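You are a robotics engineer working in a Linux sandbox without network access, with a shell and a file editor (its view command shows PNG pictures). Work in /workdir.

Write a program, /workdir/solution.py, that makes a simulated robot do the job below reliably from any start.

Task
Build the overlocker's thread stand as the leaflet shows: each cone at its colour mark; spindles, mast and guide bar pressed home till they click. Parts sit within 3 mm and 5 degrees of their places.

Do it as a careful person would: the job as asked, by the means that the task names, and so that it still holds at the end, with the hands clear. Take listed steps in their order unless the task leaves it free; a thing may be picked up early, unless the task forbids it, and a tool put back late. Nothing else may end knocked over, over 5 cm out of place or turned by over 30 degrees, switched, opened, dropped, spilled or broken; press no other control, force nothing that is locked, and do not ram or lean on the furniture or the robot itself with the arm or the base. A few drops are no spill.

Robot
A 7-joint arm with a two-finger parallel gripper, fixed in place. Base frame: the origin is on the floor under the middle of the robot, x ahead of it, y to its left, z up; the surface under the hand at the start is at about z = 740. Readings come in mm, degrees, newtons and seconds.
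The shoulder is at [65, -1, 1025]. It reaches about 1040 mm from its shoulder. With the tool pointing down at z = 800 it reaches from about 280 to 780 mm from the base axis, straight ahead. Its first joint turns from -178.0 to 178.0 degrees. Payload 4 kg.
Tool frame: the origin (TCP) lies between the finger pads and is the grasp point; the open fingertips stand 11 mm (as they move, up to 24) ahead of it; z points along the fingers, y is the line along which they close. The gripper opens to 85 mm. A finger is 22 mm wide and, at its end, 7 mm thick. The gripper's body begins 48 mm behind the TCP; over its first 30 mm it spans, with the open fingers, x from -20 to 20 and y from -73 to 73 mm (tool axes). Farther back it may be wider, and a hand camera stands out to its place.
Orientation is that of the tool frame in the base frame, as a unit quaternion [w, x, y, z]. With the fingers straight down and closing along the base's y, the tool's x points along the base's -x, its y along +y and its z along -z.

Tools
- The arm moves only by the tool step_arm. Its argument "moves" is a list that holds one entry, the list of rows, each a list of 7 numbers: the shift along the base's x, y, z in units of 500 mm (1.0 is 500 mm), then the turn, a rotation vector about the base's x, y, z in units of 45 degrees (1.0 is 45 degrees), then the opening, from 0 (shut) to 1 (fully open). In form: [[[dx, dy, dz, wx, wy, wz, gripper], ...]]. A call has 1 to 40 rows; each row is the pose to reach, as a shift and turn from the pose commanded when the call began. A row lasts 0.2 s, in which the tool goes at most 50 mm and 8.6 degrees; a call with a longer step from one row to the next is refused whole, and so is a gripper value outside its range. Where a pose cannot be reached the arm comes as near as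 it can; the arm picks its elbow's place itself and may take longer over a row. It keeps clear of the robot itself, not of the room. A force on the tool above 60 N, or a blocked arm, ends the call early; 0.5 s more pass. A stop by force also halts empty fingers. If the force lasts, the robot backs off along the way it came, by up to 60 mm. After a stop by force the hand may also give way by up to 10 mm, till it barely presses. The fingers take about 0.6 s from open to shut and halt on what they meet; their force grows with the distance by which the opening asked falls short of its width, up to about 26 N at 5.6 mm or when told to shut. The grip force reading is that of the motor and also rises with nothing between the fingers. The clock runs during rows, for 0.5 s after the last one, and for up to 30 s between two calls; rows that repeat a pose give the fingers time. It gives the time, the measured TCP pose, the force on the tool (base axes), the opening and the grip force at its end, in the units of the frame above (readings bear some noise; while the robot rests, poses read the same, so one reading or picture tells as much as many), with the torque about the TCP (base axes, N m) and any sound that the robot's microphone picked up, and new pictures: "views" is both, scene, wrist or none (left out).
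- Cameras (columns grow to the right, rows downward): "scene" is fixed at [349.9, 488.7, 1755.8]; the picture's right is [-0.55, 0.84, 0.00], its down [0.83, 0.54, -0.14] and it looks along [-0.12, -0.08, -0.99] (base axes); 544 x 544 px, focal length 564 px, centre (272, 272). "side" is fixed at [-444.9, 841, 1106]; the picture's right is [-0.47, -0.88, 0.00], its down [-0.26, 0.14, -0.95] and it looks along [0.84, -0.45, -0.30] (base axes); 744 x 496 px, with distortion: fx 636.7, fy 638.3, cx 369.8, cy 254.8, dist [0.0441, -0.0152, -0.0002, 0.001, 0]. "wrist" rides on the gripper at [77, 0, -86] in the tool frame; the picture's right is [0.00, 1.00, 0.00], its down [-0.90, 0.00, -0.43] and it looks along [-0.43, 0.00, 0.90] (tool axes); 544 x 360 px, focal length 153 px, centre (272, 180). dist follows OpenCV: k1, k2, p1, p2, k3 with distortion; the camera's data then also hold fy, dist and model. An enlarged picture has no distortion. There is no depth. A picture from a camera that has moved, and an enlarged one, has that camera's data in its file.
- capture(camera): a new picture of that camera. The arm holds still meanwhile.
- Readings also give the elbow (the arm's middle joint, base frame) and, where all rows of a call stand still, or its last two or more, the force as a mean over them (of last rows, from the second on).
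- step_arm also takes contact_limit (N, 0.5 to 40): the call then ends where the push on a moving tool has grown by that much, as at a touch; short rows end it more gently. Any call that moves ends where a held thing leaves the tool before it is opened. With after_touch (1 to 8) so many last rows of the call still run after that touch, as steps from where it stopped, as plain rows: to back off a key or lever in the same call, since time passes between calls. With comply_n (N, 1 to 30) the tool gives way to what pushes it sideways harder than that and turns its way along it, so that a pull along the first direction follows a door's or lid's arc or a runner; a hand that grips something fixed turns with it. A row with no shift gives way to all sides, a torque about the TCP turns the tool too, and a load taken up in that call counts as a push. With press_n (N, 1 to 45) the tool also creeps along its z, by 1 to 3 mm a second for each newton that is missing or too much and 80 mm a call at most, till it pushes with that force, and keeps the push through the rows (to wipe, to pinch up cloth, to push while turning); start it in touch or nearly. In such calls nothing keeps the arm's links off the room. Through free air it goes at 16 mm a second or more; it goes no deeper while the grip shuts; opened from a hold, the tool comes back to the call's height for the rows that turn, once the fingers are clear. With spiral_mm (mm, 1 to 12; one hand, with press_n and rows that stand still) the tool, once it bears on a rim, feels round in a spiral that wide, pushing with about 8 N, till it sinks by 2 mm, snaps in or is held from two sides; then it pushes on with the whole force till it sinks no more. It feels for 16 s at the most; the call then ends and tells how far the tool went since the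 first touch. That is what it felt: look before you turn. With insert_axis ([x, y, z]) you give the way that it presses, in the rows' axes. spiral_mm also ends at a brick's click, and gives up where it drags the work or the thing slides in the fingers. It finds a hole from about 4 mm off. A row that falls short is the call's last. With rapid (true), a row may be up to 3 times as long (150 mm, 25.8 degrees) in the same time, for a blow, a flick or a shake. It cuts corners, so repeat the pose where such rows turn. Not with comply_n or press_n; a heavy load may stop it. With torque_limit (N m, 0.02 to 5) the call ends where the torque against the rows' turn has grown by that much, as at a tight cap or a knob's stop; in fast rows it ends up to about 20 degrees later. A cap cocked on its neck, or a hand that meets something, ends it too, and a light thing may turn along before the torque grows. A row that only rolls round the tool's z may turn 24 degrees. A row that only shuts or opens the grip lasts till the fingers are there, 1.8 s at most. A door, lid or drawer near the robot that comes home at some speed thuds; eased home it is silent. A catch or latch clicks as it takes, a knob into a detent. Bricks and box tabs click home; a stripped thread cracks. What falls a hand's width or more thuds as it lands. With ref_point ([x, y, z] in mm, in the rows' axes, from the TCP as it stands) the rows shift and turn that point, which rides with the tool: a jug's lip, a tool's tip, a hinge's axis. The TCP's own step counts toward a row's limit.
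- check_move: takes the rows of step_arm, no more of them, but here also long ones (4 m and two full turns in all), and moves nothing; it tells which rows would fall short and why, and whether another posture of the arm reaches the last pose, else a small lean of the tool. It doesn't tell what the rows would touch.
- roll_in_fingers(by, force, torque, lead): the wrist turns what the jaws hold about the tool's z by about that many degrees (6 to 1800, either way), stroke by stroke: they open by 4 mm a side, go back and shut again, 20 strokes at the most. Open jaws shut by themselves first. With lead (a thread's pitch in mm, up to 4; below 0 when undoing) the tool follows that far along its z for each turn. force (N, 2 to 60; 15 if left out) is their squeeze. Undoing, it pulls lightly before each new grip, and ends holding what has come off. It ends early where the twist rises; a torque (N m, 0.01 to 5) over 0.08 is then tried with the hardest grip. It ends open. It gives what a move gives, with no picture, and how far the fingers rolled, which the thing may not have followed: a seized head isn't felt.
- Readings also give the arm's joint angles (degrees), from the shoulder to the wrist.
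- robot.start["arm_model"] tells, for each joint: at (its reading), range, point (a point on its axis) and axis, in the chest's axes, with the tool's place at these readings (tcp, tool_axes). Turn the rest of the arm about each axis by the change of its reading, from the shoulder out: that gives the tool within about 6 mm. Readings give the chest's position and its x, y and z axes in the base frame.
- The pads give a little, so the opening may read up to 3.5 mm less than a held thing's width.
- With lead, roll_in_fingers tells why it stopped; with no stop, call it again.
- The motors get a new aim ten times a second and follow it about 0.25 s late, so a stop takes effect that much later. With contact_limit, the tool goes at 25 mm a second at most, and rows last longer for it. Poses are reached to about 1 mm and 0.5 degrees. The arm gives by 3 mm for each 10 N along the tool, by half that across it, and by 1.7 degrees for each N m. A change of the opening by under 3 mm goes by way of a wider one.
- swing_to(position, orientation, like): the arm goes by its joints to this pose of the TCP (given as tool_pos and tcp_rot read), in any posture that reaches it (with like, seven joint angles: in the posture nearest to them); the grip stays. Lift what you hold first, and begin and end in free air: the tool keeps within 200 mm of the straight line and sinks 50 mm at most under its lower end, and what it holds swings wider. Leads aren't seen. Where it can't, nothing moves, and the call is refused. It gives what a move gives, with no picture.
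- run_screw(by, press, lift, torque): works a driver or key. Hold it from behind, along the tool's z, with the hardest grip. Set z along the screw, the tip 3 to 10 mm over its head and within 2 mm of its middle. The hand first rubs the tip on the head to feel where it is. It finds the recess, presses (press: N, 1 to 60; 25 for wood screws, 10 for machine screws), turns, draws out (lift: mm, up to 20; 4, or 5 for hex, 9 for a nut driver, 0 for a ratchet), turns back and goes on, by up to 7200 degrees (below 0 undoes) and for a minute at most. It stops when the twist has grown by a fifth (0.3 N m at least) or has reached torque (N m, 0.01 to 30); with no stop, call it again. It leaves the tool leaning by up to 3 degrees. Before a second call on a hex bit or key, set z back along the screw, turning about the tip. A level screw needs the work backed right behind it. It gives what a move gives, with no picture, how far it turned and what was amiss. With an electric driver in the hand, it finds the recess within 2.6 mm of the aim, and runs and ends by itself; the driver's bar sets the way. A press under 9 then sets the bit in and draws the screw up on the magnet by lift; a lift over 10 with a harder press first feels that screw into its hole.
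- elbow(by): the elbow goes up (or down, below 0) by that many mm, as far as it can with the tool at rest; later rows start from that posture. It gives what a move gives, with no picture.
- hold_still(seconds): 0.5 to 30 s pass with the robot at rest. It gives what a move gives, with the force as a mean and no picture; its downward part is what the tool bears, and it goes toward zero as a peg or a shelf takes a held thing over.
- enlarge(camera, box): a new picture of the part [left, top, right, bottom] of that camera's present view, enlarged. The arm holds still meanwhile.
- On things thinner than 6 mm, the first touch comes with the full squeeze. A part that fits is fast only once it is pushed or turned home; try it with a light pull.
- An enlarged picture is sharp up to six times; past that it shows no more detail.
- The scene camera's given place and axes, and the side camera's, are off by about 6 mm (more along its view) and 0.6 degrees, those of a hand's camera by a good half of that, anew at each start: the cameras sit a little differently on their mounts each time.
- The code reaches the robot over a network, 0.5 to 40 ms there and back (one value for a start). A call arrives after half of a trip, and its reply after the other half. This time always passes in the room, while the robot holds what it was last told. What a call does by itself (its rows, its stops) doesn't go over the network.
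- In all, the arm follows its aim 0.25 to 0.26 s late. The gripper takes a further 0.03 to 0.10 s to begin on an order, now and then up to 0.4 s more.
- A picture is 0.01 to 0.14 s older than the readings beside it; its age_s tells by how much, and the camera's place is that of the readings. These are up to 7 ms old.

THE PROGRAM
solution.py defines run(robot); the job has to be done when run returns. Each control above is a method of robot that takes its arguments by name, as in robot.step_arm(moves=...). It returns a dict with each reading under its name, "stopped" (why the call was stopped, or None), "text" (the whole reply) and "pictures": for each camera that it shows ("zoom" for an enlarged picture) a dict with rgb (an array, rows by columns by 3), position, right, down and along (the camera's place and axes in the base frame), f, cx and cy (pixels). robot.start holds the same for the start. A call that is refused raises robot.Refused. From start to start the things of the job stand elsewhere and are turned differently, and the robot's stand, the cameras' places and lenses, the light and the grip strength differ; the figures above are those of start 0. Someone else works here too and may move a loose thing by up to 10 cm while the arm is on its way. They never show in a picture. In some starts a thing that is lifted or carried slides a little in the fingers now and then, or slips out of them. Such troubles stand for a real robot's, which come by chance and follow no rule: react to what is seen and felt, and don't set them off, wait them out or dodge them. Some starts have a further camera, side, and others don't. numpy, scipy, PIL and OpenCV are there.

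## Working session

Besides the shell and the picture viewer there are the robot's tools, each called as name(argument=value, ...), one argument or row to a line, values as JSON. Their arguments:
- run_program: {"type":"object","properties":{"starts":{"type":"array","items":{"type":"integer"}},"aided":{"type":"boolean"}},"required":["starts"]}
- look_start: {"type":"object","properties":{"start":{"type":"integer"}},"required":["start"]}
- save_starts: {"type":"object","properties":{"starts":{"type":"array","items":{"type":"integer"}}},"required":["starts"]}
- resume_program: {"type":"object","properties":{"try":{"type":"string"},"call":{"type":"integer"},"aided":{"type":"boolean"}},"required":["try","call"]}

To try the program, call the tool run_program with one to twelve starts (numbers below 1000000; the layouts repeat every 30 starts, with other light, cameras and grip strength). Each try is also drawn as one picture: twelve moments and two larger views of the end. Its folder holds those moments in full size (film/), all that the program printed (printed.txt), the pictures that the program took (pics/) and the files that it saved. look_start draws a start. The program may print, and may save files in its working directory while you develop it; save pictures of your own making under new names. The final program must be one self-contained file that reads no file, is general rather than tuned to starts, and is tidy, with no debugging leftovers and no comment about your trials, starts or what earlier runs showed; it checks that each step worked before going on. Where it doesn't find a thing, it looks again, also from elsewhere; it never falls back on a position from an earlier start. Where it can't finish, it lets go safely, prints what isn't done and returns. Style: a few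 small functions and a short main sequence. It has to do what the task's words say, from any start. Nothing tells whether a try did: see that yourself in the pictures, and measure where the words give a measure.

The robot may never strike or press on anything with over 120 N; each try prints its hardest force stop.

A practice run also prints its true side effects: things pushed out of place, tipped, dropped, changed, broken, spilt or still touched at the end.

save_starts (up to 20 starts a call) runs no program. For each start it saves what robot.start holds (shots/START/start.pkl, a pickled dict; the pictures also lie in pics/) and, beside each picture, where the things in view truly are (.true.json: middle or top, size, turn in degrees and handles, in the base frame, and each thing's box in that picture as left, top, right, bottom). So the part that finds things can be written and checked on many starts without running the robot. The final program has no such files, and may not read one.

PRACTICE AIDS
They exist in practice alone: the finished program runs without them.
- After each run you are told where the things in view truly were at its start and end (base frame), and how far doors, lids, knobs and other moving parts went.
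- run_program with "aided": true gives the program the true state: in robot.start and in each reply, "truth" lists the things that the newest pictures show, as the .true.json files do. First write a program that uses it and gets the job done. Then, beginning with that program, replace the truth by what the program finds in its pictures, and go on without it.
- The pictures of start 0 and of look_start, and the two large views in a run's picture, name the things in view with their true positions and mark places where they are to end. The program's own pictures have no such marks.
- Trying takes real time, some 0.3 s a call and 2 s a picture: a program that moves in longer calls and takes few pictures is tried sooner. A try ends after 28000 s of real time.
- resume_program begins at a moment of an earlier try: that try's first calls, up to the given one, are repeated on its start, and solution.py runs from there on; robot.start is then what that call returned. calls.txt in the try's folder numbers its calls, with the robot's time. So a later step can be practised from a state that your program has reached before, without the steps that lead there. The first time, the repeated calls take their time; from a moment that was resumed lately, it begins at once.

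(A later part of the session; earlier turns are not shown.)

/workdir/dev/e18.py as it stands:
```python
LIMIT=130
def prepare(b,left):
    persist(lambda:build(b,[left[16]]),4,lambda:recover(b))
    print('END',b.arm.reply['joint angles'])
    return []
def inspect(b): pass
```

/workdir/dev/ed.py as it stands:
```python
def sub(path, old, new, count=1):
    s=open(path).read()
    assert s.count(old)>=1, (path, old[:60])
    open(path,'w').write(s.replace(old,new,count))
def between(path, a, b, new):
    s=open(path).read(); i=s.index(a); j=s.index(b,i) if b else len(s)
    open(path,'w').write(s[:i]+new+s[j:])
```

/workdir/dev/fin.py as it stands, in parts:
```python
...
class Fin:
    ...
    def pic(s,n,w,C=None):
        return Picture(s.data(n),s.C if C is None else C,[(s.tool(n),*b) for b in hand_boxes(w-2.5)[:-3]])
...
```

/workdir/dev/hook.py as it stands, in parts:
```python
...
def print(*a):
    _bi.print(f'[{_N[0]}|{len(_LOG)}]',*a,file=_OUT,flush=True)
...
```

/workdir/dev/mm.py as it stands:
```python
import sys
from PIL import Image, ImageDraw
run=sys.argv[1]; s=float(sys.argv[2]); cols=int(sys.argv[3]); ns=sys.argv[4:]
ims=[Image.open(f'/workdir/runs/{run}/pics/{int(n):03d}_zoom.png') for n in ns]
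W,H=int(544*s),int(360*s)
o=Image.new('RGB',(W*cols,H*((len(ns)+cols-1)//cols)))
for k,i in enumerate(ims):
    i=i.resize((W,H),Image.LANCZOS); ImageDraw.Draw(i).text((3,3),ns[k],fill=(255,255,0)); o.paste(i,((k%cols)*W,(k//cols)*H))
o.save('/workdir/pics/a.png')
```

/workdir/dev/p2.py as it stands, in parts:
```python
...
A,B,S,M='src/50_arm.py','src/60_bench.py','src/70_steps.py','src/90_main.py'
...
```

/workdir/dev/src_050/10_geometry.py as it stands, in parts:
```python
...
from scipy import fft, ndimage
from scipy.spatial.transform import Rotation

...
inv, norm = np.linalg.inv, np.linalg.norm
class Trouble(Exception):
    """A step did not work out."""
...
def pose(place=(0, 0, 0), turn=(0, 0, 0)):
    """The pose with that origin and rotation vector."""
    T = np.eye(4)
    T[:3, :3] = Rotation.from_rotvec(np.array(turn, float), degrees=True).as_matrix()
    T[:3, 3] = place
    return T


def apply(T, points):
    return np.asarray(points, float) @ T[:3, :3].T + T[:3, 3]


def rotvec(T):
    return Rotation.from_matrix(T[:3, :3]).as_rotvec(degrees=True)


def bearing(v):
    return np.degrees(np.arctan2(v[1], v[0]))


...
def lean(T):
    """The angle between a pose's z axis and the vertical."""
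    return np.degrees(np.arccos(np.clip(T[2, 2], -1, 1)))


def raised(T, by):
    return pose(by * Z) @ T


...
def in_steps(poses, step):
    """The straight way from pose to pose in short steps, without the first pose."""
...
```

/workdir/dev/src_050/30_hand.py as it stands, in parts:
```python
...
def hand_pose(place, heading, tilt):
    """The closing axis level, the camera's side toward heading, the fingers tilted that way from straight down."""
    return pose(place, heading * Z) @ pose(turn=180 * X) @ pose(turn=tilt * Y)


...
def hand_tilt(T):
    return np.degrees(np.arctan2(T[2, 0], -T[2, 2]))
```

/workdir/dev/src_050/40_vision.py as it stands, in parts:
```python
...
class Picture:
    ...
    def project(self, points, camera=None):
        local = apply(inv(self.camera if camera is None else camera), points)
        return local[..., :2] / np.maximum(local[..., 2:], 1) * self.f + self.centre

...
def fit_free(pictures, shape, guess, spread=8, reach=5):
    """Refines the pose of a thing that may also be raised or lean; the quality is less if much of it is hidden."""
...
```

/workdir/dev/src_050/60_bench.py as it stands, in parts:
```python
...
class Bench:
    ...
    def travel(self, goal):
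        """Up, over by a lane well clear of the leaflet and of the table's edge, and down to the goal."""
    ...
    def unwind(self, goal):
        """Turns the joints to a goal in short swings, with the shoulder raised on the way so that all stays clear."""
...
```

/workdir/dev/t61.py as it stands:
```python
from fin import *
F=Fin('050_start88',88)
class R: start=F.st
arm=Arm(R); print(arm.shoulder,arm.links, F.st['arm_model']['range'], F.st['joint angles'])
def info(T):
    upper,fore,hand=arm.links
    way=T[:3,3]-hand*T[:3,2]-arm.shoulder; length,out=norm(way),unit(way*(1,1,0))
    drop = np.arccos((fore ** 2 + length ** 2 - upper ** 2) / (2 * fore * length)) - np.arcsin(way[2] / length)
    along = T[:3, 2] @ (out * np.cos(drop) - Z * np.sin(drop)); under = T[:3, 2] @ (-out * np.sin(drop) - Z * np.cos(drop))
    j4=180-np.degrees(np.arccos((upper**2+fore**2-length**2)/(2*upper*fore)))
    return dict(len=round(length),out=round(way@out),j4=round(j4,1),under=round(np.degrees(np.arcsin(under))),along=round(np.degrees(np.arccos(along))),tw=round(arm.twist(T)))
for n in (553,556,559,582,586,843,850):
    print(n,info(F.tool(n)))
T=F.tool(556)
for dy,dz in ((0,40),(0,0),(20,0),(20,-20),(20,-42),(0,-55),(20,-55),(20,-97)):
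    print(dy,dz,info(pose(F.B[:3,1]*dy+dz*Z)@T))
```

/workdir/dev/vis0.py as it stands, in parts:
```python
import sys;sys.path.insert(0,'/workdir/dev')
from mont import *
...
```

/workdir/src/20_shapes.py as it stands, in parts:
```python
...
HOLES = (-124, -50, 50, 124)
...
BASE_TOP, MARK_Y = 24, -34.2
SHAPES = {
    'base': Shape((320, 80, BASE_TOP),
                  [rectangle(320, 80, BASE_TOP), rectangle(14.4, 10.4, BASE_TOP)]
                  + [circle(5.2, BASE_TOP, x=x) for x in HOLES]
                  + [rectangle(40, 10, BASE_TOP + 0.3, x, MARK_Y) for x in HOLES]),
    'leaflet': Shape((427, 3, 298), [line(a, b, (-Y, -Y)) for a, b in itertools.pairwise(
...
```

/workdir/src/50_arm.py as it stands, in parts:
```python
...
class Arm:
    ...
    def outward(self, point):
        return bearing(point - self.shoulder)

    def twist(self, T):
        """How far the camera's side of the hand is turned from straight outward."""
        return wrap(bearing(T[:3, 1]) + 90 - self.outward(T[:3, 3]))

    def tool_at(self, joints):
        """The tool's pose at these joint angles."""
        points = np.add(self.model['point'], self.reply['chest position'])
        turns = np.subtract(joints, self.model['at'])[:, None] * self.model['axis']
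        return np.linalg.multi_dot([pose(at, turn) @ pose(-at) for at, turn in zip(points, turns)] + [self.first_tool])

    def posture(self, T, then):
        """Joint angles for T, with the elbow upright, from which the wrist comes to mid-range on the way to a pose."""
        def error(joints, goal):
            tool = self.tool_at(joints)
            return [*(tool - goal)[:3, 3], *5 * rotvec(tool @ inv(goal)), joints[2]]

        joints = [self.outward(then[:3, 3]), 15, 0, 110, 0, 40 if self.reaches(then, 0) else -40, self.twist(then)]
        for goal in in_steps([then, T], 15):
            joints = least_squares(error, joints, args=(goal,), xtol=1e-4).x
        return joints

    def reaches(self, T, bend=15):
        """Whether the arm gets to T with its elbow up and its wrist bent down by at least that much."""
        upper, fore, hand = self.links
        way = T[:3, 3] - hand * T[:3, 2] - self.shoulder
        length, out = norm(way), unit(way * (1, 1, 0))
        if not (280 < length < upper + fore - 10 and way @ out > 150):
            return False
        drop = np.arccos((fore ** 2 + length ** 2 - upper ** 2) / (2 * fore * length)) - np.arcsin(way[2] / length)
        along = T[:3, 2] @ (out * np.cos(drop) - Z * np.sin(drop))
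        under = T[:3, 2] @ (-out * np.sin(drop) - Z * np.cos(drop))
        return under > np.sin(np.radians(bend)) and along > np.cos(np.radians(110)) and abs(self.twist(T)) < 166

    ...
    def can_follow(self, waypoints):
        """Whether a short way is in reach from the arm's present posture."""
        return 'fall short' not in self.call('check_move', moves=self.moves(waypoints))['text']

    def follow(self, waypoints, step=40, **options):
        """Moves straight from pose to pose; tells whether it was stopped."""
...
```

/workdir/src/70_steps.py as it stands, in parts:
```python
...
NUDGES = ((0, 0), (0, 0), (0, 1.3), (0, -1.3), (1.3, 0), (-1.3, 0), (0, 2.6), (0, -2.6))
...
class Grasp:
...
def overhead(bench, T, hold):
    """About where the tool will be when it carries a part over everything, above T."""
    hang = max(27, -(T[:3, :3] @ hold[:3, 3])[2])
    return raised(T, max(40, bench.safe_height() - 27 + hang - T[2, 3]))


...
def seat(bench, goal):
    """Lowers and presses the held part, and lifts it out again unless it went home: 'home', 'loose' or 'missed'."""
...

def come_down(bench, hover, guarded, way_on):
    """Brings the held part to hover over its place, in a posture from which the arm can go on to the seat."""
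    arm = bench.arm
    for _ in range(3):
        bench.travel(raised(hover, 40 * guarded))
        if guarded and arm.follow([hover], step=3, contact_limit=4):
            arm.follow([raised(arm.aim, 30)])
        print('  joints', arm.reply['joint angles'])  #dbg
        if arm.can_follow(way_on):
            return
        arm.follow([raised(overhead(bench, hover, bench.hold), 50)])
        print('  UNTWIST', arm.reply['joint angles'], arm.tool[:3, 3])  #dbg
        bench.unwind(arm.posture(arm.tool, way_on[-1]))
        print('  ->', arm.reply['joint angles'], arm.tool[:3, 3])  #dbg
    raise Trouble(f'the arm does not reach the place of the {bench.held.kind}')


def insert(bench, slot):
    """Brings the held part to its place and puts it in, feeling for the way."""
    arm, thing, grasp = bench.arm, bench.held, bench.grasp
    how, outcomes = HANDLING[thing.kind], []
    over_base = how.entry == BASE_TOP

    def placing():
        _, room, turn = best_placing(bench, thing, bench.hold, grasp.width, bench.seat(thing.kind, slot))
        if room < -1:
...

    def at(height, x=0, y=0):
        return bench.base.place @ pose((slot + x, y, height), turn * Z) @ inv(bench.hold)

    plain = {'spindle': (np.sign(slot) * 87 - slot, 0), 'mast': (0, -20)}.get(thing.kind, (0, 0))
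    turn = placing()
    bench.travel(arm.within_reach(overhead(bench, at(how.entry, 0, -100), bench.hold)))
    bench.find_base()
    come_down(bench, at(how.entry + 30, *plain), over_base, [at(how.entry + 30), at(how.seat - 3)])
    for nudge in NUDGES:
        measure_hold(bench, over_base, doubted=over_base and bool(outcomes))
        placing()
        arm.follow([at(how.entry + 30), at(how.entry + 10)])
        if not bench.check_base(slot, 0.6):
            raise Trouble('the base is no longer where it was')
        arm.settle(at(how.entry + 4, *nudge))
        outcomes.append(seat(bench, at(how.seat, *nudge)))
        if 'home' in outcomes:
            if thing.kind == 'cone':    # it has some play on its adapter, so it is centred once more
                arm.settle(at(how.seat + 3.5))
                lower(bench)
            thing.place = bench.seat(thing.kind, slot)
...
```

```bash
cd /workdir; sed -i 's/^from scipy.spatial.transform import Rotation/from scipy.optimize import least_squares\nfrom scipy.spatial.transform import Rotation/' src/10_geometry.py; cd dev; cat >> t61.py <<'E'
t=time.time(); seat=pose(F.B[:3,1]*20-45*Z)@T
print(arm.posture(raised(T,135),seat),arm.posture(seat,seat),time.time()-t)
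for tw in (-150,-90,-30,0,3,60,120,160):
  for tilt in (0,30,60):
    S=hand_pose(F.B[:3,3]+(240 if tilt==60 else 60)*Z,arm.outward(F.B[:3,3])+tw,tilt)
    if arm.reaches(S,-60) and arm.reaches(raised(S,180),-60):
        q=arm.posture(raised(S,180),S); print(tw,tilt,q,norm((arm.tool_at(q)-raised(S,180))[:3,3]).round(1))
E
python3 t61.py | tail -22; cd ..; sh mk.sh dev/e18.py
```

```text
0 -55 {'len': 259, 'out': 236, 'j4': np.float64(142.2), 'under': -35, 'along': 43, 'tw': -11}
20 -55 {'len': 275, 'out': 255, 'j4': np.float64(139.1), 'under': -34, 'along': 41, 'tw': -11}
20 -97 {'len': 262, 'out': 255, 'j4': np.float64(141.5), 'under': -44, 'along': 50, 'tw': -11}
[  75.27   -7.21    0.    120.31 -112.3   -23.07  101.5 ] [ 73.27  17.49  -0.   138.48 -32.4  -38.69  14.96] 0.13213038444519043
-150 0 [  60.9    33.9    -0.     71.65   -0.     74.51 -149.87] 0.0
-90 0 [ 60.93  33.88  -0.    71.7    0.06  74.46 -89.92] 0.0
-90 30 [  76.99   38.69   -0.     70.82   29.18   80.87 -113.38] 0.0
-30 0 [ 60.93  33.82   0.    71.8    0.06  74.35 -29.92] 0.0
-30 30 [ 71.76  20.41  -0.   102.54  32.17  37.92 -63.1 ] 0.0
-30 60 [  84.66    6.33   -0.    107.81 -109.38  -47.7    83.45] 0.0
0 0 [60.92 33.8  -0.   71.84  0.04 74.31  0.1 ] 0.0
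0 30 [ 60.87  17.09   0.   107.61  -0.12  25.25   0.24] 0.0
0 60 [ 60.79  -2.3   -0.   116.85  -1.92   5.41   2.02] 0.0
3 0 [60.92 33.8   0.   71.84  0.03 74.31  3.1 ] 0.0
3 30 [  59.76   17.14   -0.    107.51  175.08  -25.44 -171.86] 0.0
3 60 [  57.93   -2.2     0.    116.67  136.69   -7.67 -133.91] 0.0
60 0 [60.87 33.8  -0.   71.84 -0.03 74.31 60.16] 0.0
60 30 [ 44.62  28.47   0.    89.37 -34.42  59.43  93.59] 0.0
60 60 [ 30.96  23.22  -0.    84.77 -61.27  81.18 105.73] 0.0
120 0 [ 60.85  33.85   0.    71.75  -0.07  74.4  120.19] 0.0
120 30 [ 48.59  49.27  -0.    50.14 -22.15 101.05 132.1 ] 0.0
160 0 [ 60.86  33.88  -0.    71.69  -0.05  74.47 160.18] 0.0
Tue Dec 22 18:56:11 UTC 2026
```

run_program(
  starts=[88],
  aided=true,
)

```text
start 88: the program ran to its end; ended at 138 s after 78 calls; force stops 0; side effects: none; picture: runs/055_start88/film.png
truly, at the start (base frame, mm): thread stand base middle [321.0, 470.0, 752.0], turned -39.0 degrees; felt pad middle [-53.0, 570.0, 744.0], turned -136.0 degrees; cone adapter middle [178.0, 479.0, 757.0], turned 135.0 degrees; yellow thread cone middle [479.0, 203.0, 794.0], turned 136.0 degrees; felt pad middle [22.0, 468.0, 744.0], turned 97.0 degrees; cone adapter middle [229.0, 429.0, 757.0], turned 135.0 degrees; red thread cone middle [189.0, 763.0, 794.0], turned -177.0 degrees; felt pad middle [75.0, 576.0, 744.0], turned 148.0 degrees; cone adapter middle [280.0, 378.0, 757.0], turned 135.0 degrees; black thread cone middle [161.0, 609.0, 794.0], turned -31.0 degrees; felt pad middle [97.0, 679.0, 744.0], turned 166.0 degrees; cone adapter middle [84.0, 410.0, 757.0], turned 152.0 degrees; white thread cone middle [463.0, 300.0, 794.0], turned 117.0 degrees; spindle middle [344.0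, 187.0, 781.0], turned 135.0 degrees; spindle middle [378.0, 221.0, 781.0], turned 135.0 degrees; spindle middle [378.0, 153.0, 781.0], turned 135.0 degrees
truly, at the end (base frame, mm): thread stand base middle [321.0, 470.0, 752.0], turned -39.0 degrees; felt pad middle [-53.0, 570.0, 744.0], turned -136.0 degrees; cone adapter middle [178.0, 479.0, 757.0], turned 135.0 degrees; yellow thread cone middle [479.0, 203.0, 794.0], turned 136.0 degrees; felt pad middle [22.0, 468.0, 744.0], turned 97.0 degrees; cone adapter middle [229.0, 429.0, 757.0], turned 135.0 degrees; red thread cone middle [189.0, 763.0, 794.0], turned -177.0 degrees; felt pad middle [75.0, 576.0, 744.0], turned 148.0 degrees; cone adapter middle [280.0, 378.0, 757.0], turned 135.0 degrees; black thread cone middle [161.0, 609.0, 794.0], turned -31.0 degrees; felt pad middle [97.0, 679.0, 744.0], turned 166.0 degrees; cone adapter middle [84.0, 410.0, 757.0], turned 152.0 degrees; white thread cone middle [463.0, 300.0, 794.0], turned 117.0 degrees; spindle middle [344.0, 187.0, 781.0], turned 135.0 degrees; spindle middle [378.0, 221.0, 781.0], turned 135.0 degrees; spindle middle [378.0, 153.0, 781.0], turned 135.0 degrees
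```

```bash
cd /workdir; cut -c1-220 $(ls -d runs/*_start88 | tail -1)/out.txt | head -50
```

```text
[3|0]   STRAIGHTEN [42.4, -5.6, -30.2, 119.7, 6.6, 46.6, -26.2]
[15|5]   leaflet 0.40381527
[27|11] STEP ('mast', 0, None) ad ad ad ad ba bl co3 co1 co2 co0 ma pa pa pa pa sp sp sp sp
[27|11]   pick mast [  31.64 -205.83    5.  ] tilt -30 twist 53 w 14.0 14 room 6
[31|13]   aim mast 0.94 [-1.53 -0.29  0.  ]
[39|13]   gripped 14.0 [ 0.1  0.2 -0.2] 30.1 [96.2, 49.1, 6.9, 97.3, 15.3, 58.3, 28.8]
[42|14]   base [-0.33  1.47] 0.96 0.07
[44|14]   joints [-104.9, -8.0, -173.1, 137.5, -31.8, -28.4, 18.9]
[46|14]   UNTWIST [-76.6, 7.1, -149.8, 120.0, -105.7, -22.2, 98.5] [ 293.4  437.5 1164.8]
[46|14]   UNWIND [-76.6, 7.1, -149.8, 120.0, -105.7, -22.2, 98.5] [60, 60, 60, 60, 60, 60, 60]
[47|14]     [-57.4, 6.5, -131.9, 120.0, -104.8, -23.5, 97.3] [ 294.3  438.7 1147.9] [ 0.5  0.1 -1.5]
[48|14]     [-51.1, 4.8, -124.6, 120.4, -104.9, -22.3, 97.0] [ 295.1  440.3 1132.5] [-0.4  0.  -0.8]
[49|14]     [-34.2, 4.4, -108.7, 119.9, -106.8, -23.3, 99.0] [ 294.5  441.1 1121. ] [-0.2  0.3 -1.4]
[50|14]     [-28.6, 2.5, -102.2, 120.4, -106.7, -21.9, 98.3] [ 294.4  441.4 1113.4] [-0.4  0.9 -1.5]
[51|14]     [-14.4, 2.9, -89.5, 120.2, -105.8, -23.9, 97.7] [ 294.3  442.1 1109.6] [-0.4  0.1 -0.7]
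[52|14]     [-9.1, -0.6, -81.9, 120.5, -108.3, -20.6, 99.3] [ 293.6  442.5 1111.5] [-0.2  0.2 -0.5]
[53|14]     [17.5, -1.2, -56.6, 120.6, -107.8, -22.0, 98.5] [ 293.1  441.5 1116.4] [-0.8 -0.3 -0.7]
[54|14]     [24.6, -2.4, -49.2, 120.2, -110.2, -21.7, 100.8] [ 292.4  441.4 1124.9] [ 0.6  0.2 -0.4]
[55|14]     [36.4, -3.4, -37.5, 120.5, -109.2, -21.6, 99.6] [ 292.1  441.7 1135.3] [ 0.8  1.5 -0.1]
[56|14]     [47.7, -4.6, -26.4, 120.5, -109.2, -21.8, 99.3] [ 292.1  439.8 1146.9] [-0.2  0.3 -1.4]
[57|14]     [59.5, -5.8, -14.5, 120.5, -110.2, -21.6, 99.8] [ 292.8  438.7 1157.1] [ 0.2 -0.6 -0.9]
[58|14]     [71.5, -6.9, -2.7, 120.9, -109.2, -21.5, 98.3] [ 293.3  437.5 1164.3] [ 0.7 -0.8 -0.8]
[58|14]   -> [71.5, -6.9, -2.7, 120.9, -109.2, -21.5, 98.3] [ 293.3  437.5 1164.3]
[60|14]   joints [67.5, 8.0, -7.5, 137.0, -44.3, -31.0, 28.5]
[64|16]   FELT -0.2 [-0.7 -0.8  0.8] True
[67|18]   hold [-1.55 -1.64  1.03] [ 0.08  1.44 -0.06] 0.55 0.9 14.0 
[69|19]   base [ 0.3  -1.54] 1.0 0.04
[73|19]   down [-0.54  1.49 11.62] [-0.7  0.5  1.7]
[75|19]      !! step_arm heard: snap
[75|19]   press 2 [-0.89  2.5  10.69] [ 0.1 -0.4  3.5]
[78|19] END [63.8, 7.2, -9.4, 132.2, -50.9, -25.9, 36.8]
[78|19] The thread stand is built.
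```

```bash
cd /workdir; cat > /tmp/p.py <<'E'
import sys; sys.path.insert(0,'/workdir/dev')
from ed import *
between('/workdir/src/50_arm.py','    def posture(self','    def reaches(self','''    def posture(self, T, then):
        """Joint angles for T, with the elbow upright, from which the wrist goes on most freely to a second pose."""
        def error(joints, goal):
            tool = self.tool_at(joints)
            return [*(tool - goal)[:3, 3], *5 * rotvec(tool @ inv(goal)), joints[2]]

        ways = [[[self.outward(then[:3, 3]), 15, 0, 110, 0, bend, self.twist(then)]] for bend in (40, -40)]
        for way, goal in itertools.product(ways, in_steps([then, T], 15)):
            way.append(least_squares(error, way[-1], args=(goal,), xtol=1e-4).x)
        return min(ways, key=lambda way: np.abs(way)[:, 4:].max())[-1]

''')
between('/workdir/src/70_steps.py','def come_down(','def insert(','''def come_down(bench, hover, guarded, way_on, cramped):
    """Brings the held part to hover over its place, in a posture from which the arm can go on to the seat."""
    arm = bench.arm
    for attempt in range(3):
        if cramped or attempt:
            arm.follow([raised(overhead(bench, arm.aim, bench.hold), 50)])
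            bench.unwind(arm.posture(arm.tool, way_on[-1]))
        bench.travel(raised(hover, 40 * guarded))
        if guarded and arm.follow([hover], step=3, contact_limit=4):
            arm.follow([raised(arm.aim, 30)])
        print('  joints', arm.reply['joint angles'])  #dbg
        if arm.can_follow(way_on):
            return
    raise Trouble(f'the arm does not reach the place of the {bench.held.kind}')


''')
sub('/workdir/src/70_steps.py','''    come_down(bench, at(how.entry + 30, *plain), over_base, [at(how.entry + 30), at(how.seat - 3)])
    for nudge in NUDGES:
''','''    for nudge in NUDGES:
        if arm.cramped or not outcomes:
            way_on = [at(how.entry + 30), at(how.seat - 3)]
            come_down(bench, at(how.entry + 30, *plain), over_base, way_on, cramped=bool(outcomes))
''')
E
python3 /tmp/p.py; cd dev; cat > t62.py <<'E'
from fin import *
import sys
run,st=sys.argv[1],int(sys.argv[2])
F=Fin(run,st); print(F.q,F.x)
for n in F.ns[-int(sys.argv[3]):]:
    T=F.tool(n); p=F.pic(n,85); L=inv(F.B)@T
    best=[]
    for s in HOLES:
        P0=F.B@pose((s,0,BASE_TOP+8)); uv=p.project(apply(P0,54*Z)[None])[0]
        best.append((norm(uv-(272,180)),s,P0))
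    d,s,P0=min(best,key=lambda b:b[0])
    place,q=fit_free([p],SHAPES['cone'],P0,1.5,3); off=inv(P0)@place
    print(n,L[:3,3].round(),round(hand_tilt(T)),s,round(d),off[:3,3],round(lean(off),1),round(q,2))
E
python3 t62.py 050_start100 100 52
```

```text
0.9665334665334665 [-1.38  3.22 -0.61  0.09 -0.4  -0.01  0.25 -0.77 -0.68  0.24]
675 [ -4.  -4. 329.] 15 50 55 [-1.2   0.96 -0.3 ] 1.3 0.92
677 [ -5.  -4. 308.] 15 -50 130 [ 0.95  2.3  -0.32] 0.5 0.86
691 [ -6.  -7. 330.] 15 50 55 [-1.21  0.98 -0.32] 1.1 0.9
694 [ -6.  -6. 309.] 15 -50 128 [ 0.9   2.02 -0.06] 0.5 0.88
711 [   3. -179.  299.] 40 124 45 [-0.22  1.29  0.9 ] 0.3 0.87
712 [   3. -179.  299.] 40 50 39 [0.63 0.03 0.09] 0.1 0.83
713 [   3. -179.  299.] 40 -124 57 [0.97 1.9  0.68] 0.2 0.86
714 [   3. -179.  299.] 40 -50 48 [ 0.94 -0.9   0.8 ] 1.6 0.77
715 [   3. -179.  299.] 40 -50 105 [0.12 2.01 0.64] 0.1 0.88
719 [ 123. -144.  282.] 45 124 50 [-0.79  1.59  0.76] 0.2 0.88
720 [ 123. -144.  282.] 45 50 45 [-0.27 -0.32 -0.14] 0.1 0.8
721 [ 123. -144.  282.] 45 -124 49 [0.22 0.97 0.21] 0.2 0.83
722 [ 123. -144.  282.] 45 -50 45 [-0.21  1.47  0.34] 0.1 0.82
724 [-118. -153.  279.] 46 124 37 [0.32 1.47 0.93] 0.3 0.8
725 [-118. -153.  279.] 46 50 35 [1.2  0.08 0.33] 0.1 0.78
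726 [-118. -153.  279.] 46 -124 51 [1.42 1.79 1.04] 0.3 0.88
727 [-118. -153.  279.] 46 -50 43 [-0.91 -1.49  0.69] 2.0 0.75
731 [   2. -144.  326.] 30 124 38 [-0.07  1.36  0.82] 0.2 0.85
732 [   2. -144.  326.] 30 50 33 [0.8  0.06 0.08] 0.1 0.78
733 [   2. -144.  326.] 30 -124 53 [0.99 1.57 0.62] 0.2 0.88
734 [   2. -144.  326.] 30 -50 46 [ 1.4  -1.17  0.45] 1.6 0.77
736 [  94. -107.  328.] 30 124 39 [-0.37  1.27  0.56] 0.1 0.86
737 [  94. -107.  327.] 30 50 39 [ 0.32 -0.48  0.17] 0.2 0.76
738 [  94. -107.  327.] 30 -124 57 [0.75 1.2  0.27] 0.1 0.82
739 [  94. -107.  328.] 30 -50 53 [0.   1.67 0.49] 0.1 0.82
742 [ -91. -115.  325.] 30 124 44 [0.11 1.39 0.65] 0.2 0.82
743 [ -91. -115.  325.] 30 50 41 [ 1.05 -0.13  0.29] 0.1 0.73
744 [ -91. -115.  325.] 30 -124 47 [1.05 1.57 0.68] 0.1 0.88
745 [ -91. -115.  325.] 30 -50 40 [-1.   -1.58  0.31] 1.9 0.75
752 [   2. -176.  296.] 40 124 46 [-0.22  1.62  1.08] 0.2 0.85
753 [   2. -176.  297.] 40 50 40 [0.53 0.35 0.41] 0.1 0.8
754 [   2. -176.  297.] 40 -124 59 [0.72 1.95 1.01] 0.2 0.85
755 [   2. -176.  297.] 40 -50 51 [ 0.89 -1.02  0.89] 1.7 0.8
756 [   2. -176.  297.] 40 -50 98 [ 1.15 -1.75  0.16] 2.3 0.94
758 [ 126. -141.  279.] 45 124 50 [-0.63  1.33  0.39] 0.1 0.91
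759 [ 126. -141.  279.] 45 50 41 [-0.06 -0.39 -0.1 ] 0.1 0.83
760 [ 126. -141.  279.] 45 -124 49 [0.47 1.2  0.23] 0.2 0.79
761 [ 126. -141.  279.] 45 -50 47 [-0.08  1.68  0.42] 0.1 0.8
763 [-119. -148.  281.] 45 124 40 [0.5  1.74 0.95] 0.3 0.74
764 [-119. -148.  281.] 45 50 38 [1.36 0.26 0.47] 0.1 0.79
765 [-119. -148.  281.] 45 -124 53 [1.55 1.76 1.24] 0.2 0.87
766 [-119. -148.  281.] 45 -50 42 [-1.16 -2.09  0.79] 2.4 0.73
768 [   2. -144.  326.] 30 124 38 [-0.09  1.14  0.86] 0.2 0.87
769 [   2. -144.  326.] 30 50 32 [ 0.71 -0.15  0.  ] 0.1 0.76
770 [   2. -144.  326.] 30 -124 55 [0.94 1.41 0.58] 0.2 0.88
771 [   2. -144.  326.] 30 -50 45 [0.28 1.95 0.68] 0.2 0.8
775 [  94. -106.  325.] 30 50 43 [-0.15 -0.09  0.34] 0.1 0.78
776 [  94. -105.  325.] 30 -124 59 [0.28 1.62 0.59] 0.1 0.83
777 [  94. -105.  325.] 30 -50 58 [1.97 0.04 0.39] 1.6 0.79
779 [ -91. -115.  325.] 30 50 39 [ 1.16 -0.05  0.3 ] 0.1 0.74
780 [ -91. -115.  325.] 30 -124 46 [1.14 1.69 0.74] 0.1 0.87
781 [ -91. -115.  325.] 30 -50 39 [-0.93 -1.44  0.38] 1.9 0.74
```

```bash
cd /workdir; grep -n "def check_base" -B22 -A32 src/60_bench.py; cd dev; cat > t63.py <<'E'
from fin import *
F=Fin('050_start100',100)
for n in [n for n in F.ns if 540<n<712]:
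    T=F.tool(n); L=inv(F.B)@T; print(n,L[:3,3],round(hand_tilt(T),1),round(bearing(L[:3,1]),1),round(T[2,1],3))
E
python3 t63.py
```

```text
470-                        examined.append(suspect.middle)
471-                        seen += self.examine(suspect)
472-                        accept(0.62)
473-            accept(least)
474-            examined.clear()
475-            self.things = [t for t in self.things if t.quality or t not in alike()]
476-            if loose():
477-                return loose()
478-        raise Lost(f'no loose {wanted.kind} is to be seen')
479-
480-    def find_strays(self):
481-        """Searches for every part that is not where it was, so that the hand does not run into it."""
482-        while stray := first(t for t in self.things if t.kind in HANDLING and not t.quality):
483-            with contextlib.suppress(Lost):
484-                self.find(stray)
485-
486-    # ---- the base
487-
488-    def seat(self, kind, slot):
489-        """The pose of a part that is home."""
490-        return self.base.place @ pose((slot, 0, HANDLING[kind].seat))
491-
492:    def check_base(self, slot=0, share=1.1):
493-        """Measures the base anew, from that share of its length round a slot; tells whether it is still there."""
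494-        shape = SHAPES['base']
495-        picture = self.arm.look(apply(self.base.place, shape.corners() * (share, 1.1, 1) + slot * 0.6 * X))
496-        parts = [(t.place, t.shape) for t in self.things if t.built and t is not self.base]
497-        if self.held:
498-            parts.append((self.arm.tool @ self.hold, self.held.shape))
499-        picture.screens += [(place, *shape.corners()[[0, -1]]) for place, shape in parts]
500-        place, quality, shown = fit_resting([picture], shape, self.base.place, 3)
501-        print('  base', apply(inv(self.base.place) @ place, slot * X)[:2] - (slot, 0), round(quality, 2), round(shown, 2))  #dbg
502-        if quality > 0.6:
503-            self.move_base(place)
504-        return quality > 0.6 or shown < 0.05
505-
506-    def find_base(self):
507-        """Makes sure of the base's place, and searches round it if it has been moved."""
508-        if not self.check_base():
509-            picture = self.arm.look(apply(self.base.place, rectangle(520, 280, BASE_TOP)[:, 0]))
510-            last, (place, quality) = self.base.place, best_base(picture, self.base.place, (130, 130))
511-            self.move_base(place if quality else last)
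512-            if not self.check_base():
513-                self.move_base(last)
514-                raise Trouble('the base is not to be seen')
515-
516-    def move_base(self, place):
517-        for thing in self.things:
518-            if thing.built and thing is not self.base:
519-                thing.place = place @ inv(self.base.place) @ thing.place
520-        self.base.place = place
521-
522-
523-def matches(picture, kind, window, half, count, reach=4):
524-    """(pose, quality, share shown) of the best matches in a window for a kind as it is laid out."""
542 [-257.85 -214.43  165.17] 14.9 43.4 -0.002
554 [ -47.79 -106.39  251.68] 14.6 14.9 0.001
556 [-49.75  -5.8  199.65] 14.8 14.9 -0.005
558 [-48.15  -7.89 178.6 ] 14.8 14.9 -0.005
570 [-46.22  -4.56 186.21] 14.9 14.8 0.001
572 [  13.36 -198.47  195.76] -30.0 85.7 0.006
574 [  13.9  -199.59   66.96] -30.1 85.6 0.005
586 [   0.53 -125.1   349.58] 60.2 -0.2 0.004
589 [  3.19 -45.01 233.95] 60.2 -0.2 0.004
590 [  3.12 -44.94 233.95] 60.2 -0.2 0.004
593 [  3.24 -43.53 236.08] 60.2 -0.2 0.004
594 [  3.24 -43.53 236.08] 60.2 -0.2 0.004
596 [  2.1  -25.36 214.82] 59.8 -0.1 0.002
611 [  22.27 -152.32  318.59] 14.7 -2.0 0.005
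613 [  20.46 -150.61   76.89] 14.7 -1.9 0.006
624 [   0.44 -107.29  338.38] 14.6 -0.1 0.01
626 [  0.93  -5.57 325.42] 14.7 -0.2 0.003
628 [  0.86  -3.77 308.31] 14.7 -0.2 0.003
643 [  0.03  -4.75 328.  ] 14.6 0.2 -0.003
645 [ -1.1   -4.81 308.31] 14.6 0.2 -0.003
660 [ -3.04  -7.09 328.17] 14.9 0.3 -0.006
662 [ -5.76  -6.02 309.85] 14.9 0.4 -0.006
675 [ -4.41  -4.45 328.81] 14.8 -0.1 0.002
677 [ -5.36  -4.44 307.62] 14.8 -0.1 0.002
691 [ -6.38  -6.53 329.77] 15.4 -0.1 -0.004
694 [ -6.18  -5.76 309.47] 15.4 -0.1 -0.004
711 [   3.26 -179.2   299.04] 39.9 1.7 0.006
```

```bash
cd /workdir/dev; python3 mm.py 050_start100 0.9 3 586 596 624 626 628 643 645 660 662 677 691 694; grep -n "def fit_resting" -A14 ../src/40_vision.py; grep -n "^def fit(" -A42 ../src/40_vision.py
```

```text
133:def fit_resting(pictures, shape, guess, reach=4):
134-    """Refines the pose of a thing that can only shift and turn on the level."""
135-    middle = apply(guess, shape.size[2] / 2 * Z)
136-
137-    def place(x):
138-        return pose(middle + (x[0], x[1], 0), x[2] * Z) @ pose(-middle) @ guess
139-
140-    turn = 1e-3 if shape.round and lean(guess) % 179 < 1 else 5
141-    x, quality, shown = fit(pictures, shape, lambda x, p: (p.camera, place(x)), (10, 10, turn), reach)
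142-    return place(x), quality, shown
143-
144-
145-def fit_free(pictures, shape, guess, spread=8, reach=5):
146-    """Refines the pose of a thing that may also be raised or lean; the quality is less if much of it is hidden."""
147-    middle = pose(shape.size[2] / 2 * Z)
95:def fit(pictures, shape, model, spread, reach):
96-    """Moves a shape till its outline lies on the pictures' edges.
97-
98-    model(x, picture) gives the camera's and the shape's pose; x starts at 0, and spread is how far each
99-    entry may be off. Returns x, the share of the shown outline that met an edge, and the share shown.
100-    """
101-    x, spread = np.zeros(len(spread)), np.array(spread, float)
102-    for width in (reach, reach, reach / 2, reach / 2, reach / 4, 0, 0, 0):
103-        rows, gaps, tolerances, shown, total = [], [], [], 0, 0
104-        for picture in pictures:
105-            def pixels(values, points):
106-                camera, place = model(values, picture)
107-                return picture.project(apply(place, points), camera)
108-
109-            camera, place = model(x, picture)
110-            points, tangents = shape.outline(apply(inv(place), camera[:3, 3]))
111-            seen = picture.shows(apply(picture.camera @ inv(camera) @ place, points))
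112-            shown, total, points, tangents = shown + seen.sum(), total + len(seen), points[seen], tangents[seen]
113-            if not seen.any():
114-                continue
115-            at, size = pixels(x, points), picture.pixel_size(apply(place, points.mean(0)))
116-            normals = unit(pixels(x, points + 0.1 * tangents) - at)[:, ::-1] * (1, -1)
117-            gap, good = picture.edges_near(at, normals, max(width / size, 0.6 / size, 2))
118-            slopes = [((pixels(x + 0.01 * step, points) - at) * normals).sum(1) * 100 for step in np.eye(len(x))]
119-            rows.append(np.array(slopes).T[good])
120-            gaps.append(gap[good])
121-            tolerances.append(np.full(good.sum(), max(0.4 * width / size, 0.25 / size, 0.6)))
122-        if sum(map(len, gaps)) < 8:
123-            return x, 0.0, shown / total
124-        rows, gaps, tolerances, change = np.vstack(rows), np.hstack(gaps), np.hstack(tolerances), 0 * x
125-        for _ in range(5):
126-            weights = 0.3 / (1 + ((gaps - rows @ change) / tolerances) ** 2) ** 2
127-            change = np.linalg.solve(rows.T * weights @ rows + np.diag(spread ** -2),
128-                                     rows.T * weights @ gaps - x / spread ** 2)
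129-        x = x + change
130-    return x, np.sum(abs(gaps - rows @ change) < 2 * tolerances) / shown, shown / total
131-
132-
133-def fit_resting(pictures, shape, guess, reach=4):
134-    """Refines the pose of a thing that can only shift and turn on the level."""
135-    middle = apply(guess, shape.size[2] / 2 * Z)
136-
137-    def place(x):
```

View /workdir/pics/a.png

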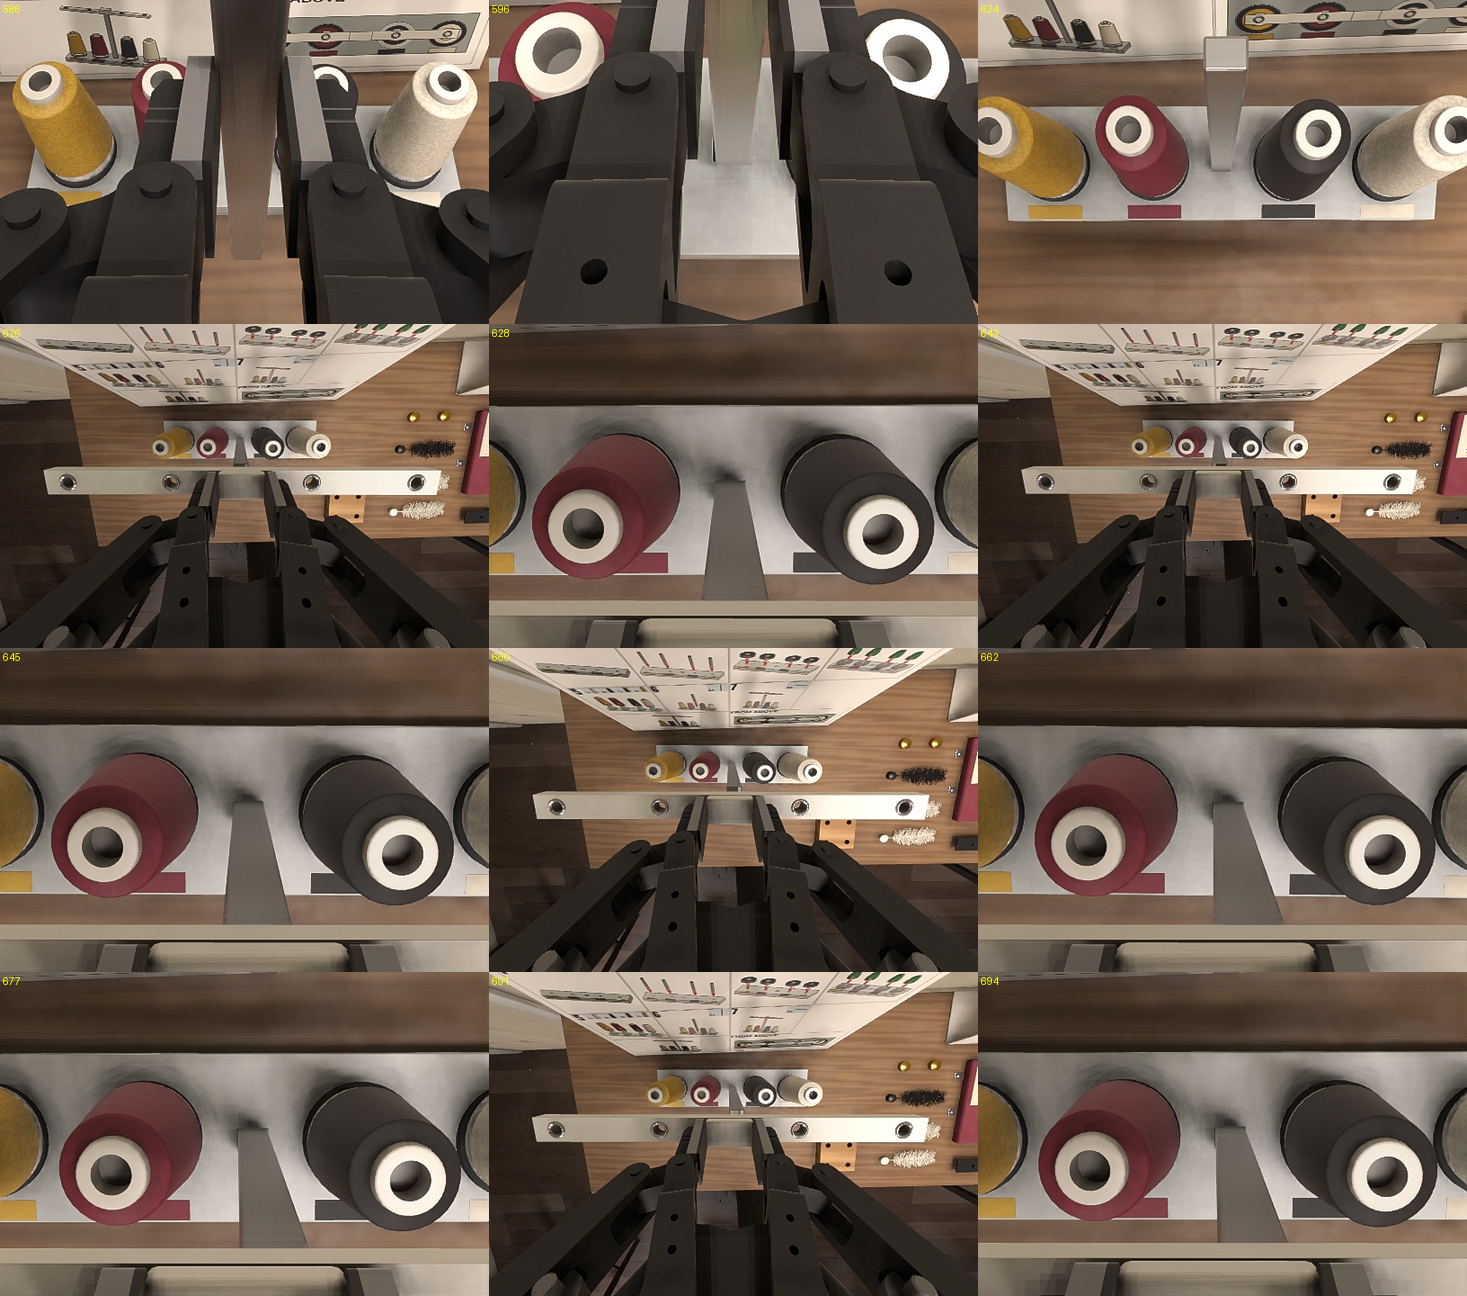

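```bash
cd /workdir/dev; cat > t64.py <<'E'
from fin import *
F=Fin('050_start100',100)
calls=[int(l.split()[0]) for l in open('/workdir/runs/050_start100/calls.txt') if 'enlarge' in l]
print({n:c for n,c in zip(F.ns,calls) if 620<n<716})
for n in (715,756):
    p=F.pic(n,85)
    for x0 in (0,-3,-6):
        P0=F.B@pose((x0,0,252)); place,q=fit_free([p],SHAPES['bar'],P0,1.5,3); off=inv(F.B)@place
        print(n,x0,off[:3,3],rotvec(off),round(q,2))
    P0=F.B@pose((0,0,12)); place,q=fit_free([p],SHAPES['mast'],P0,1.5,3); off=inv(F.B)@place; print('mast',off[:3,3],apply(off,250*Z),q)
p=F.pic(624,32);P0=F.B@pose((0,0,12)); place,q=fit_free([p],SHAPES['mast'],P0,1.5,3); off=inv(F.B)@place; print('mast',off[:3,3],apply(off,250*Z),q)
for n in (626,643,660,675,691):
    p=F.pic(n,32); T=F.tool(n); best=[]
    for dz in (-4,0,4):
      for dx in (-4,0,4):
        P0=pose(T[:3,3]+F.B[:3,:3]@(dx,4,-35+dz),rotvec(F.B)); place,q=fit_free([p],SHAPES['bar'],P0,3,3); best.append((q,place))
    q,place=max(best,key=lambda b:b[0]); off=inv(F.B)@place; print(n,off[:3,3],rotvec(off),round(q,2),(inv(T)@place)[:3,3])
E
python3 t64.py; sed -n 570,650p ../runs/050_start100/calls.txt | awk '{printf "%s:%s%s ", $1,$2,($4=="enlarge"?"E":"")}'; python3 mm.py 050_start100 1.4 2 715 756 691 626; grep -n "'bar'" -A3 ../src/20_shapes.py;  grep -n "'base'" -A4 ../src/20_shapes.py
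```

```text
{624: 573, 626: 575, 628: 577, 643: 592, 645: 594, 660: 608, 662: 610, 675: 623, 677: 625, 691: 639, 694: 641, 711: 658, 712: 659, 713: 660, 714: 661, 715: 662}
715 0 [ -0.26   0.37 252.49] [ 0.56 -0.03 -0.3 ] 0.89
715 -3 [ -0.37   0.38 252.49] [ 0.53 -0.1  -0.37] 0.9
715 -6 [ -5.37   1.01 252.01] [ 0.69 -0.09 -0.35] 0.45
mast [ 0.13  0.58 11.81] [ -0.42  -0.78 261.8 ] 0.5555555555555556
756 0 [ -0.13   0.42 252.77] [ 0.41  0.02 -0.28] 0.86
756 -3 [ -0.26   0.41 252.76] [ 0.36 -0.05 -0.36] 0.86
756 -6 [ -5.01   0.91 252.43] [ 0.46 -0.14 -0.46] 0.46
mast [ 0.04  0.33 11.87] [ -0.29  -0.5  261.87] 0.48148148148148145
mast [ 0.12  1.05 11.87] [  0.08  -0.34 261.87] 0.7592592592592593
626 [ -0.03  -0.57 289.47] [-0.11  0.05 -0.24] 0.86 [-4.26 -1.07 36.05]
643 [ -1.09   0.17 291.95] [-0.54  0.36  0.17] 0.91 [-4.3  -1.01 36.13]
660 [ -4.53  -1.94 292.19] [0.26 0.43 0.33] 0.88 [-4.28 -1.23 36.1 ]
675 [ -5.35   0.58 292.83] [-0.43  0.02 -0.16] 0.9 [-4.31 -1.02 36.07]
691 [ -7.56  -1.1  293.85] [ 0.31  0.37 -0.16] 0.91 [-4.28 -1.04 36.08]
570:830.3 571:831.8 572:834.4 573:834.4E 574:836.8 575:836.8E 576:837.9 577:838.0E 578:838.9 579:839.8 580:840.8 581:842.9 582:843.8 583:844.7 584:845.7 585:846.6 586:847.5 587:848.4 588:849.4 589:851.3 590:853.6 591:854.7 592:854.8E 593:855.9 594:855.9E 595:856.9 596:857.8 597:858.7 598:861.2 599:862.1 600:863.0 601:863.9 602:864.9 603:865.8 604:866.7 605:868.6 606:871.0 607:872.1 608:872.1E 609:873.2 610:873.3E 611:874.2 612:875.1 613:876.1 614:878.1 615:879.0 616:879.9 617:880.9 618:881.8 619:882.7 620:884.4 621:886.8 622:887.9 623:887.9E 624:889.0 625:889.1E 626:890.0 627:891.1 628:892.0 629:894.5 630:895.5 631:896.4 632:897.3 633:898.2 634:899.1 635:900.1 636:902.2 637:904.9 638:906.0 639:906.1E 640:907.2 641:907.2E 642:908.2 643:909.1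 644:910.0 645:912.7 646:913.6 647:914.5 648:915.5 649:916.4 650:917.3 92:    'bar': Shape((280, 18, 20), [cuboid(280, 18, 10), rectangle(32, 18, 19.5)]
93-                 + [circle(6.3, 10.3, x=x) for x in HOLES]
94-                 + [line(a, b, (y * Y / 9,) * 2) for y in (-9, 9) for a, b in itertools.pairwise(
95-                     ((-16, y, 10), (-16, y, 19.5), (16, y, 19.5), (16, y, 10)))]),
76:    'base': Shape((320, 80, BASE_TOP),
77-                  [rectangle(320, 80, BASE_TOP), rectangle(14.4, 10.4, BASE_TOP)]
78-                  + [circle(5.2, BASE_TOP, x=x) for x in HOLES]
79-                  + [rectangle(40, 10, BASE_TOP + 0.3, x, MARK_Y) for x in HOLES]),
80-    'leaflet': Shape((427, 3, 298), [line(a, b, (-Y, -Y)) for a, b in itertools.pairwise(
```

View /workdir/pics/a.png

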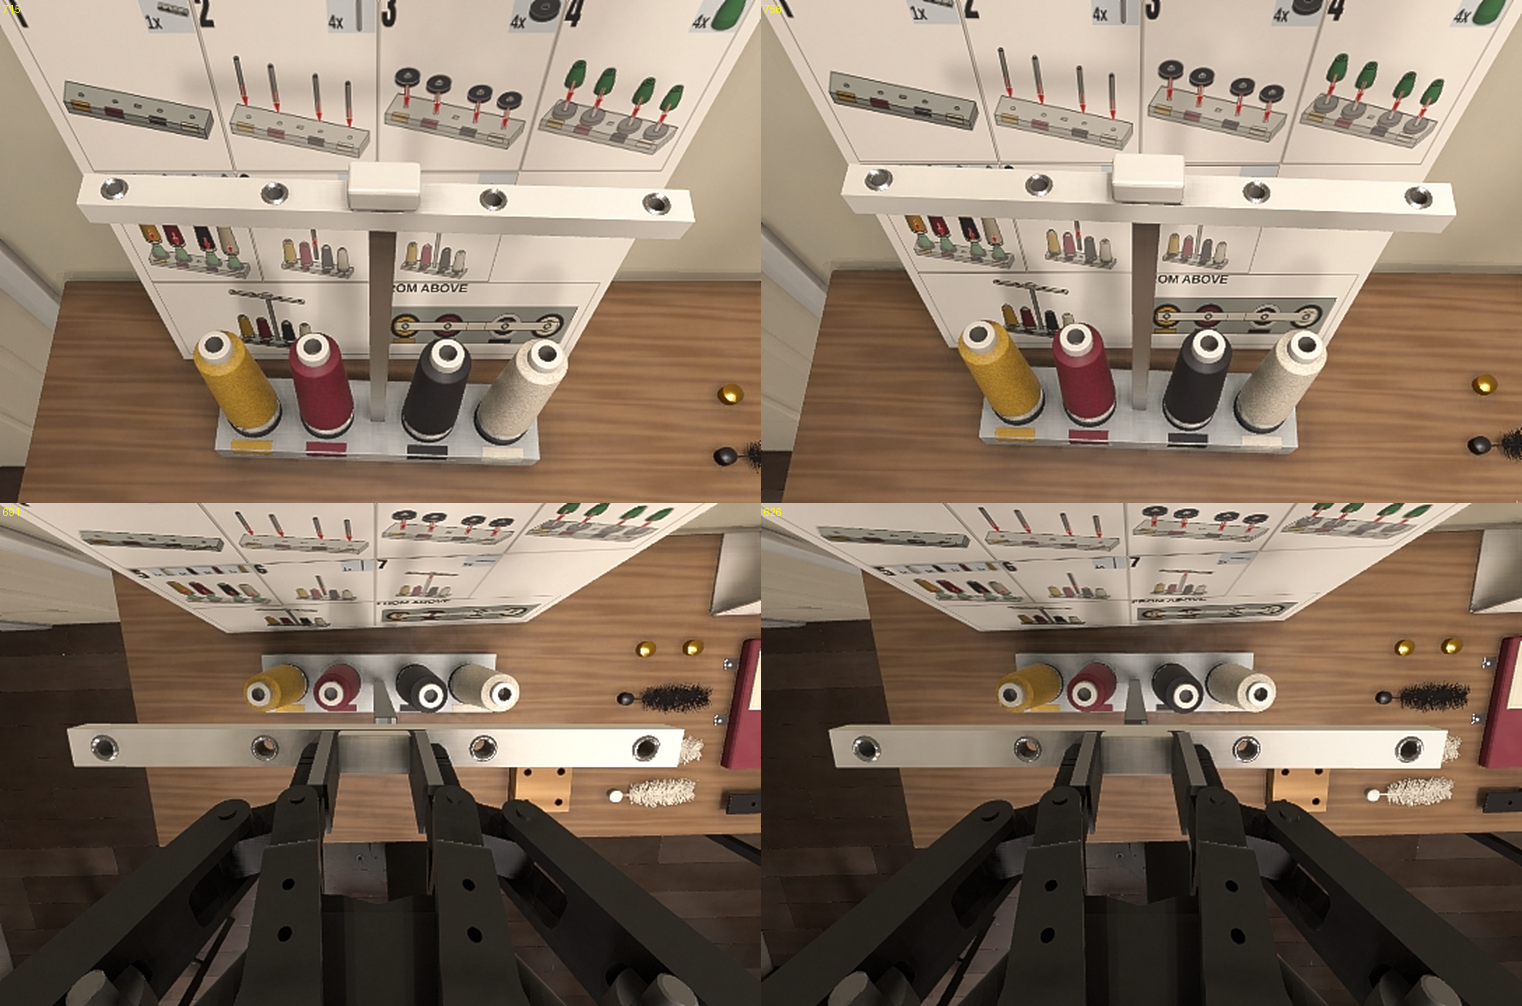

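save_starts(
  starts=[83,84,85,86,87,89,90,91,95,96],
)

```text
shots/83: start.pkl, pics/000_scene.true.json, pics/000_wrist.true.json, pics/000_side.true.json
shots/84: start.pkl, pics/000_scene.true.json, pics/000_wrist.true.json, pics/000_side.true.json
shots/85: start.pkl, pics/000_scene.true.json, pics/000_wrist.true.json, pics/000_side.true.json
shots/86: start.pkl, pics/000_scene.true.json, pics/000_wrist.true.json, pics/000_side.true.json
shots/87: start.pkl, pics/000_scene.true.json, pics/000_wrist.true.json, pics/000_side.true.json
shots/89: start.pkl, pics/000_scene.true.json, pics/000_wrist.true.json, pics/000_side.true.json
shots/90: start.pkl, pics/000_scene.true.json, pics/000_wrist.true.json, pics/000_side.true.json
shots/91: start.pkl, pics/000_scene.true.json, pics/000_wrist.true.json, pics/000_side.true.json
shots/95: start.pkl, pics/000_scene.true.json, pics/000_wrist.true.json, pics/000_side.true.json
shots/96: start.pkl, pics/000_scene.true.json, pics/000_wrist.true.json, pics/000_side.true.json
```

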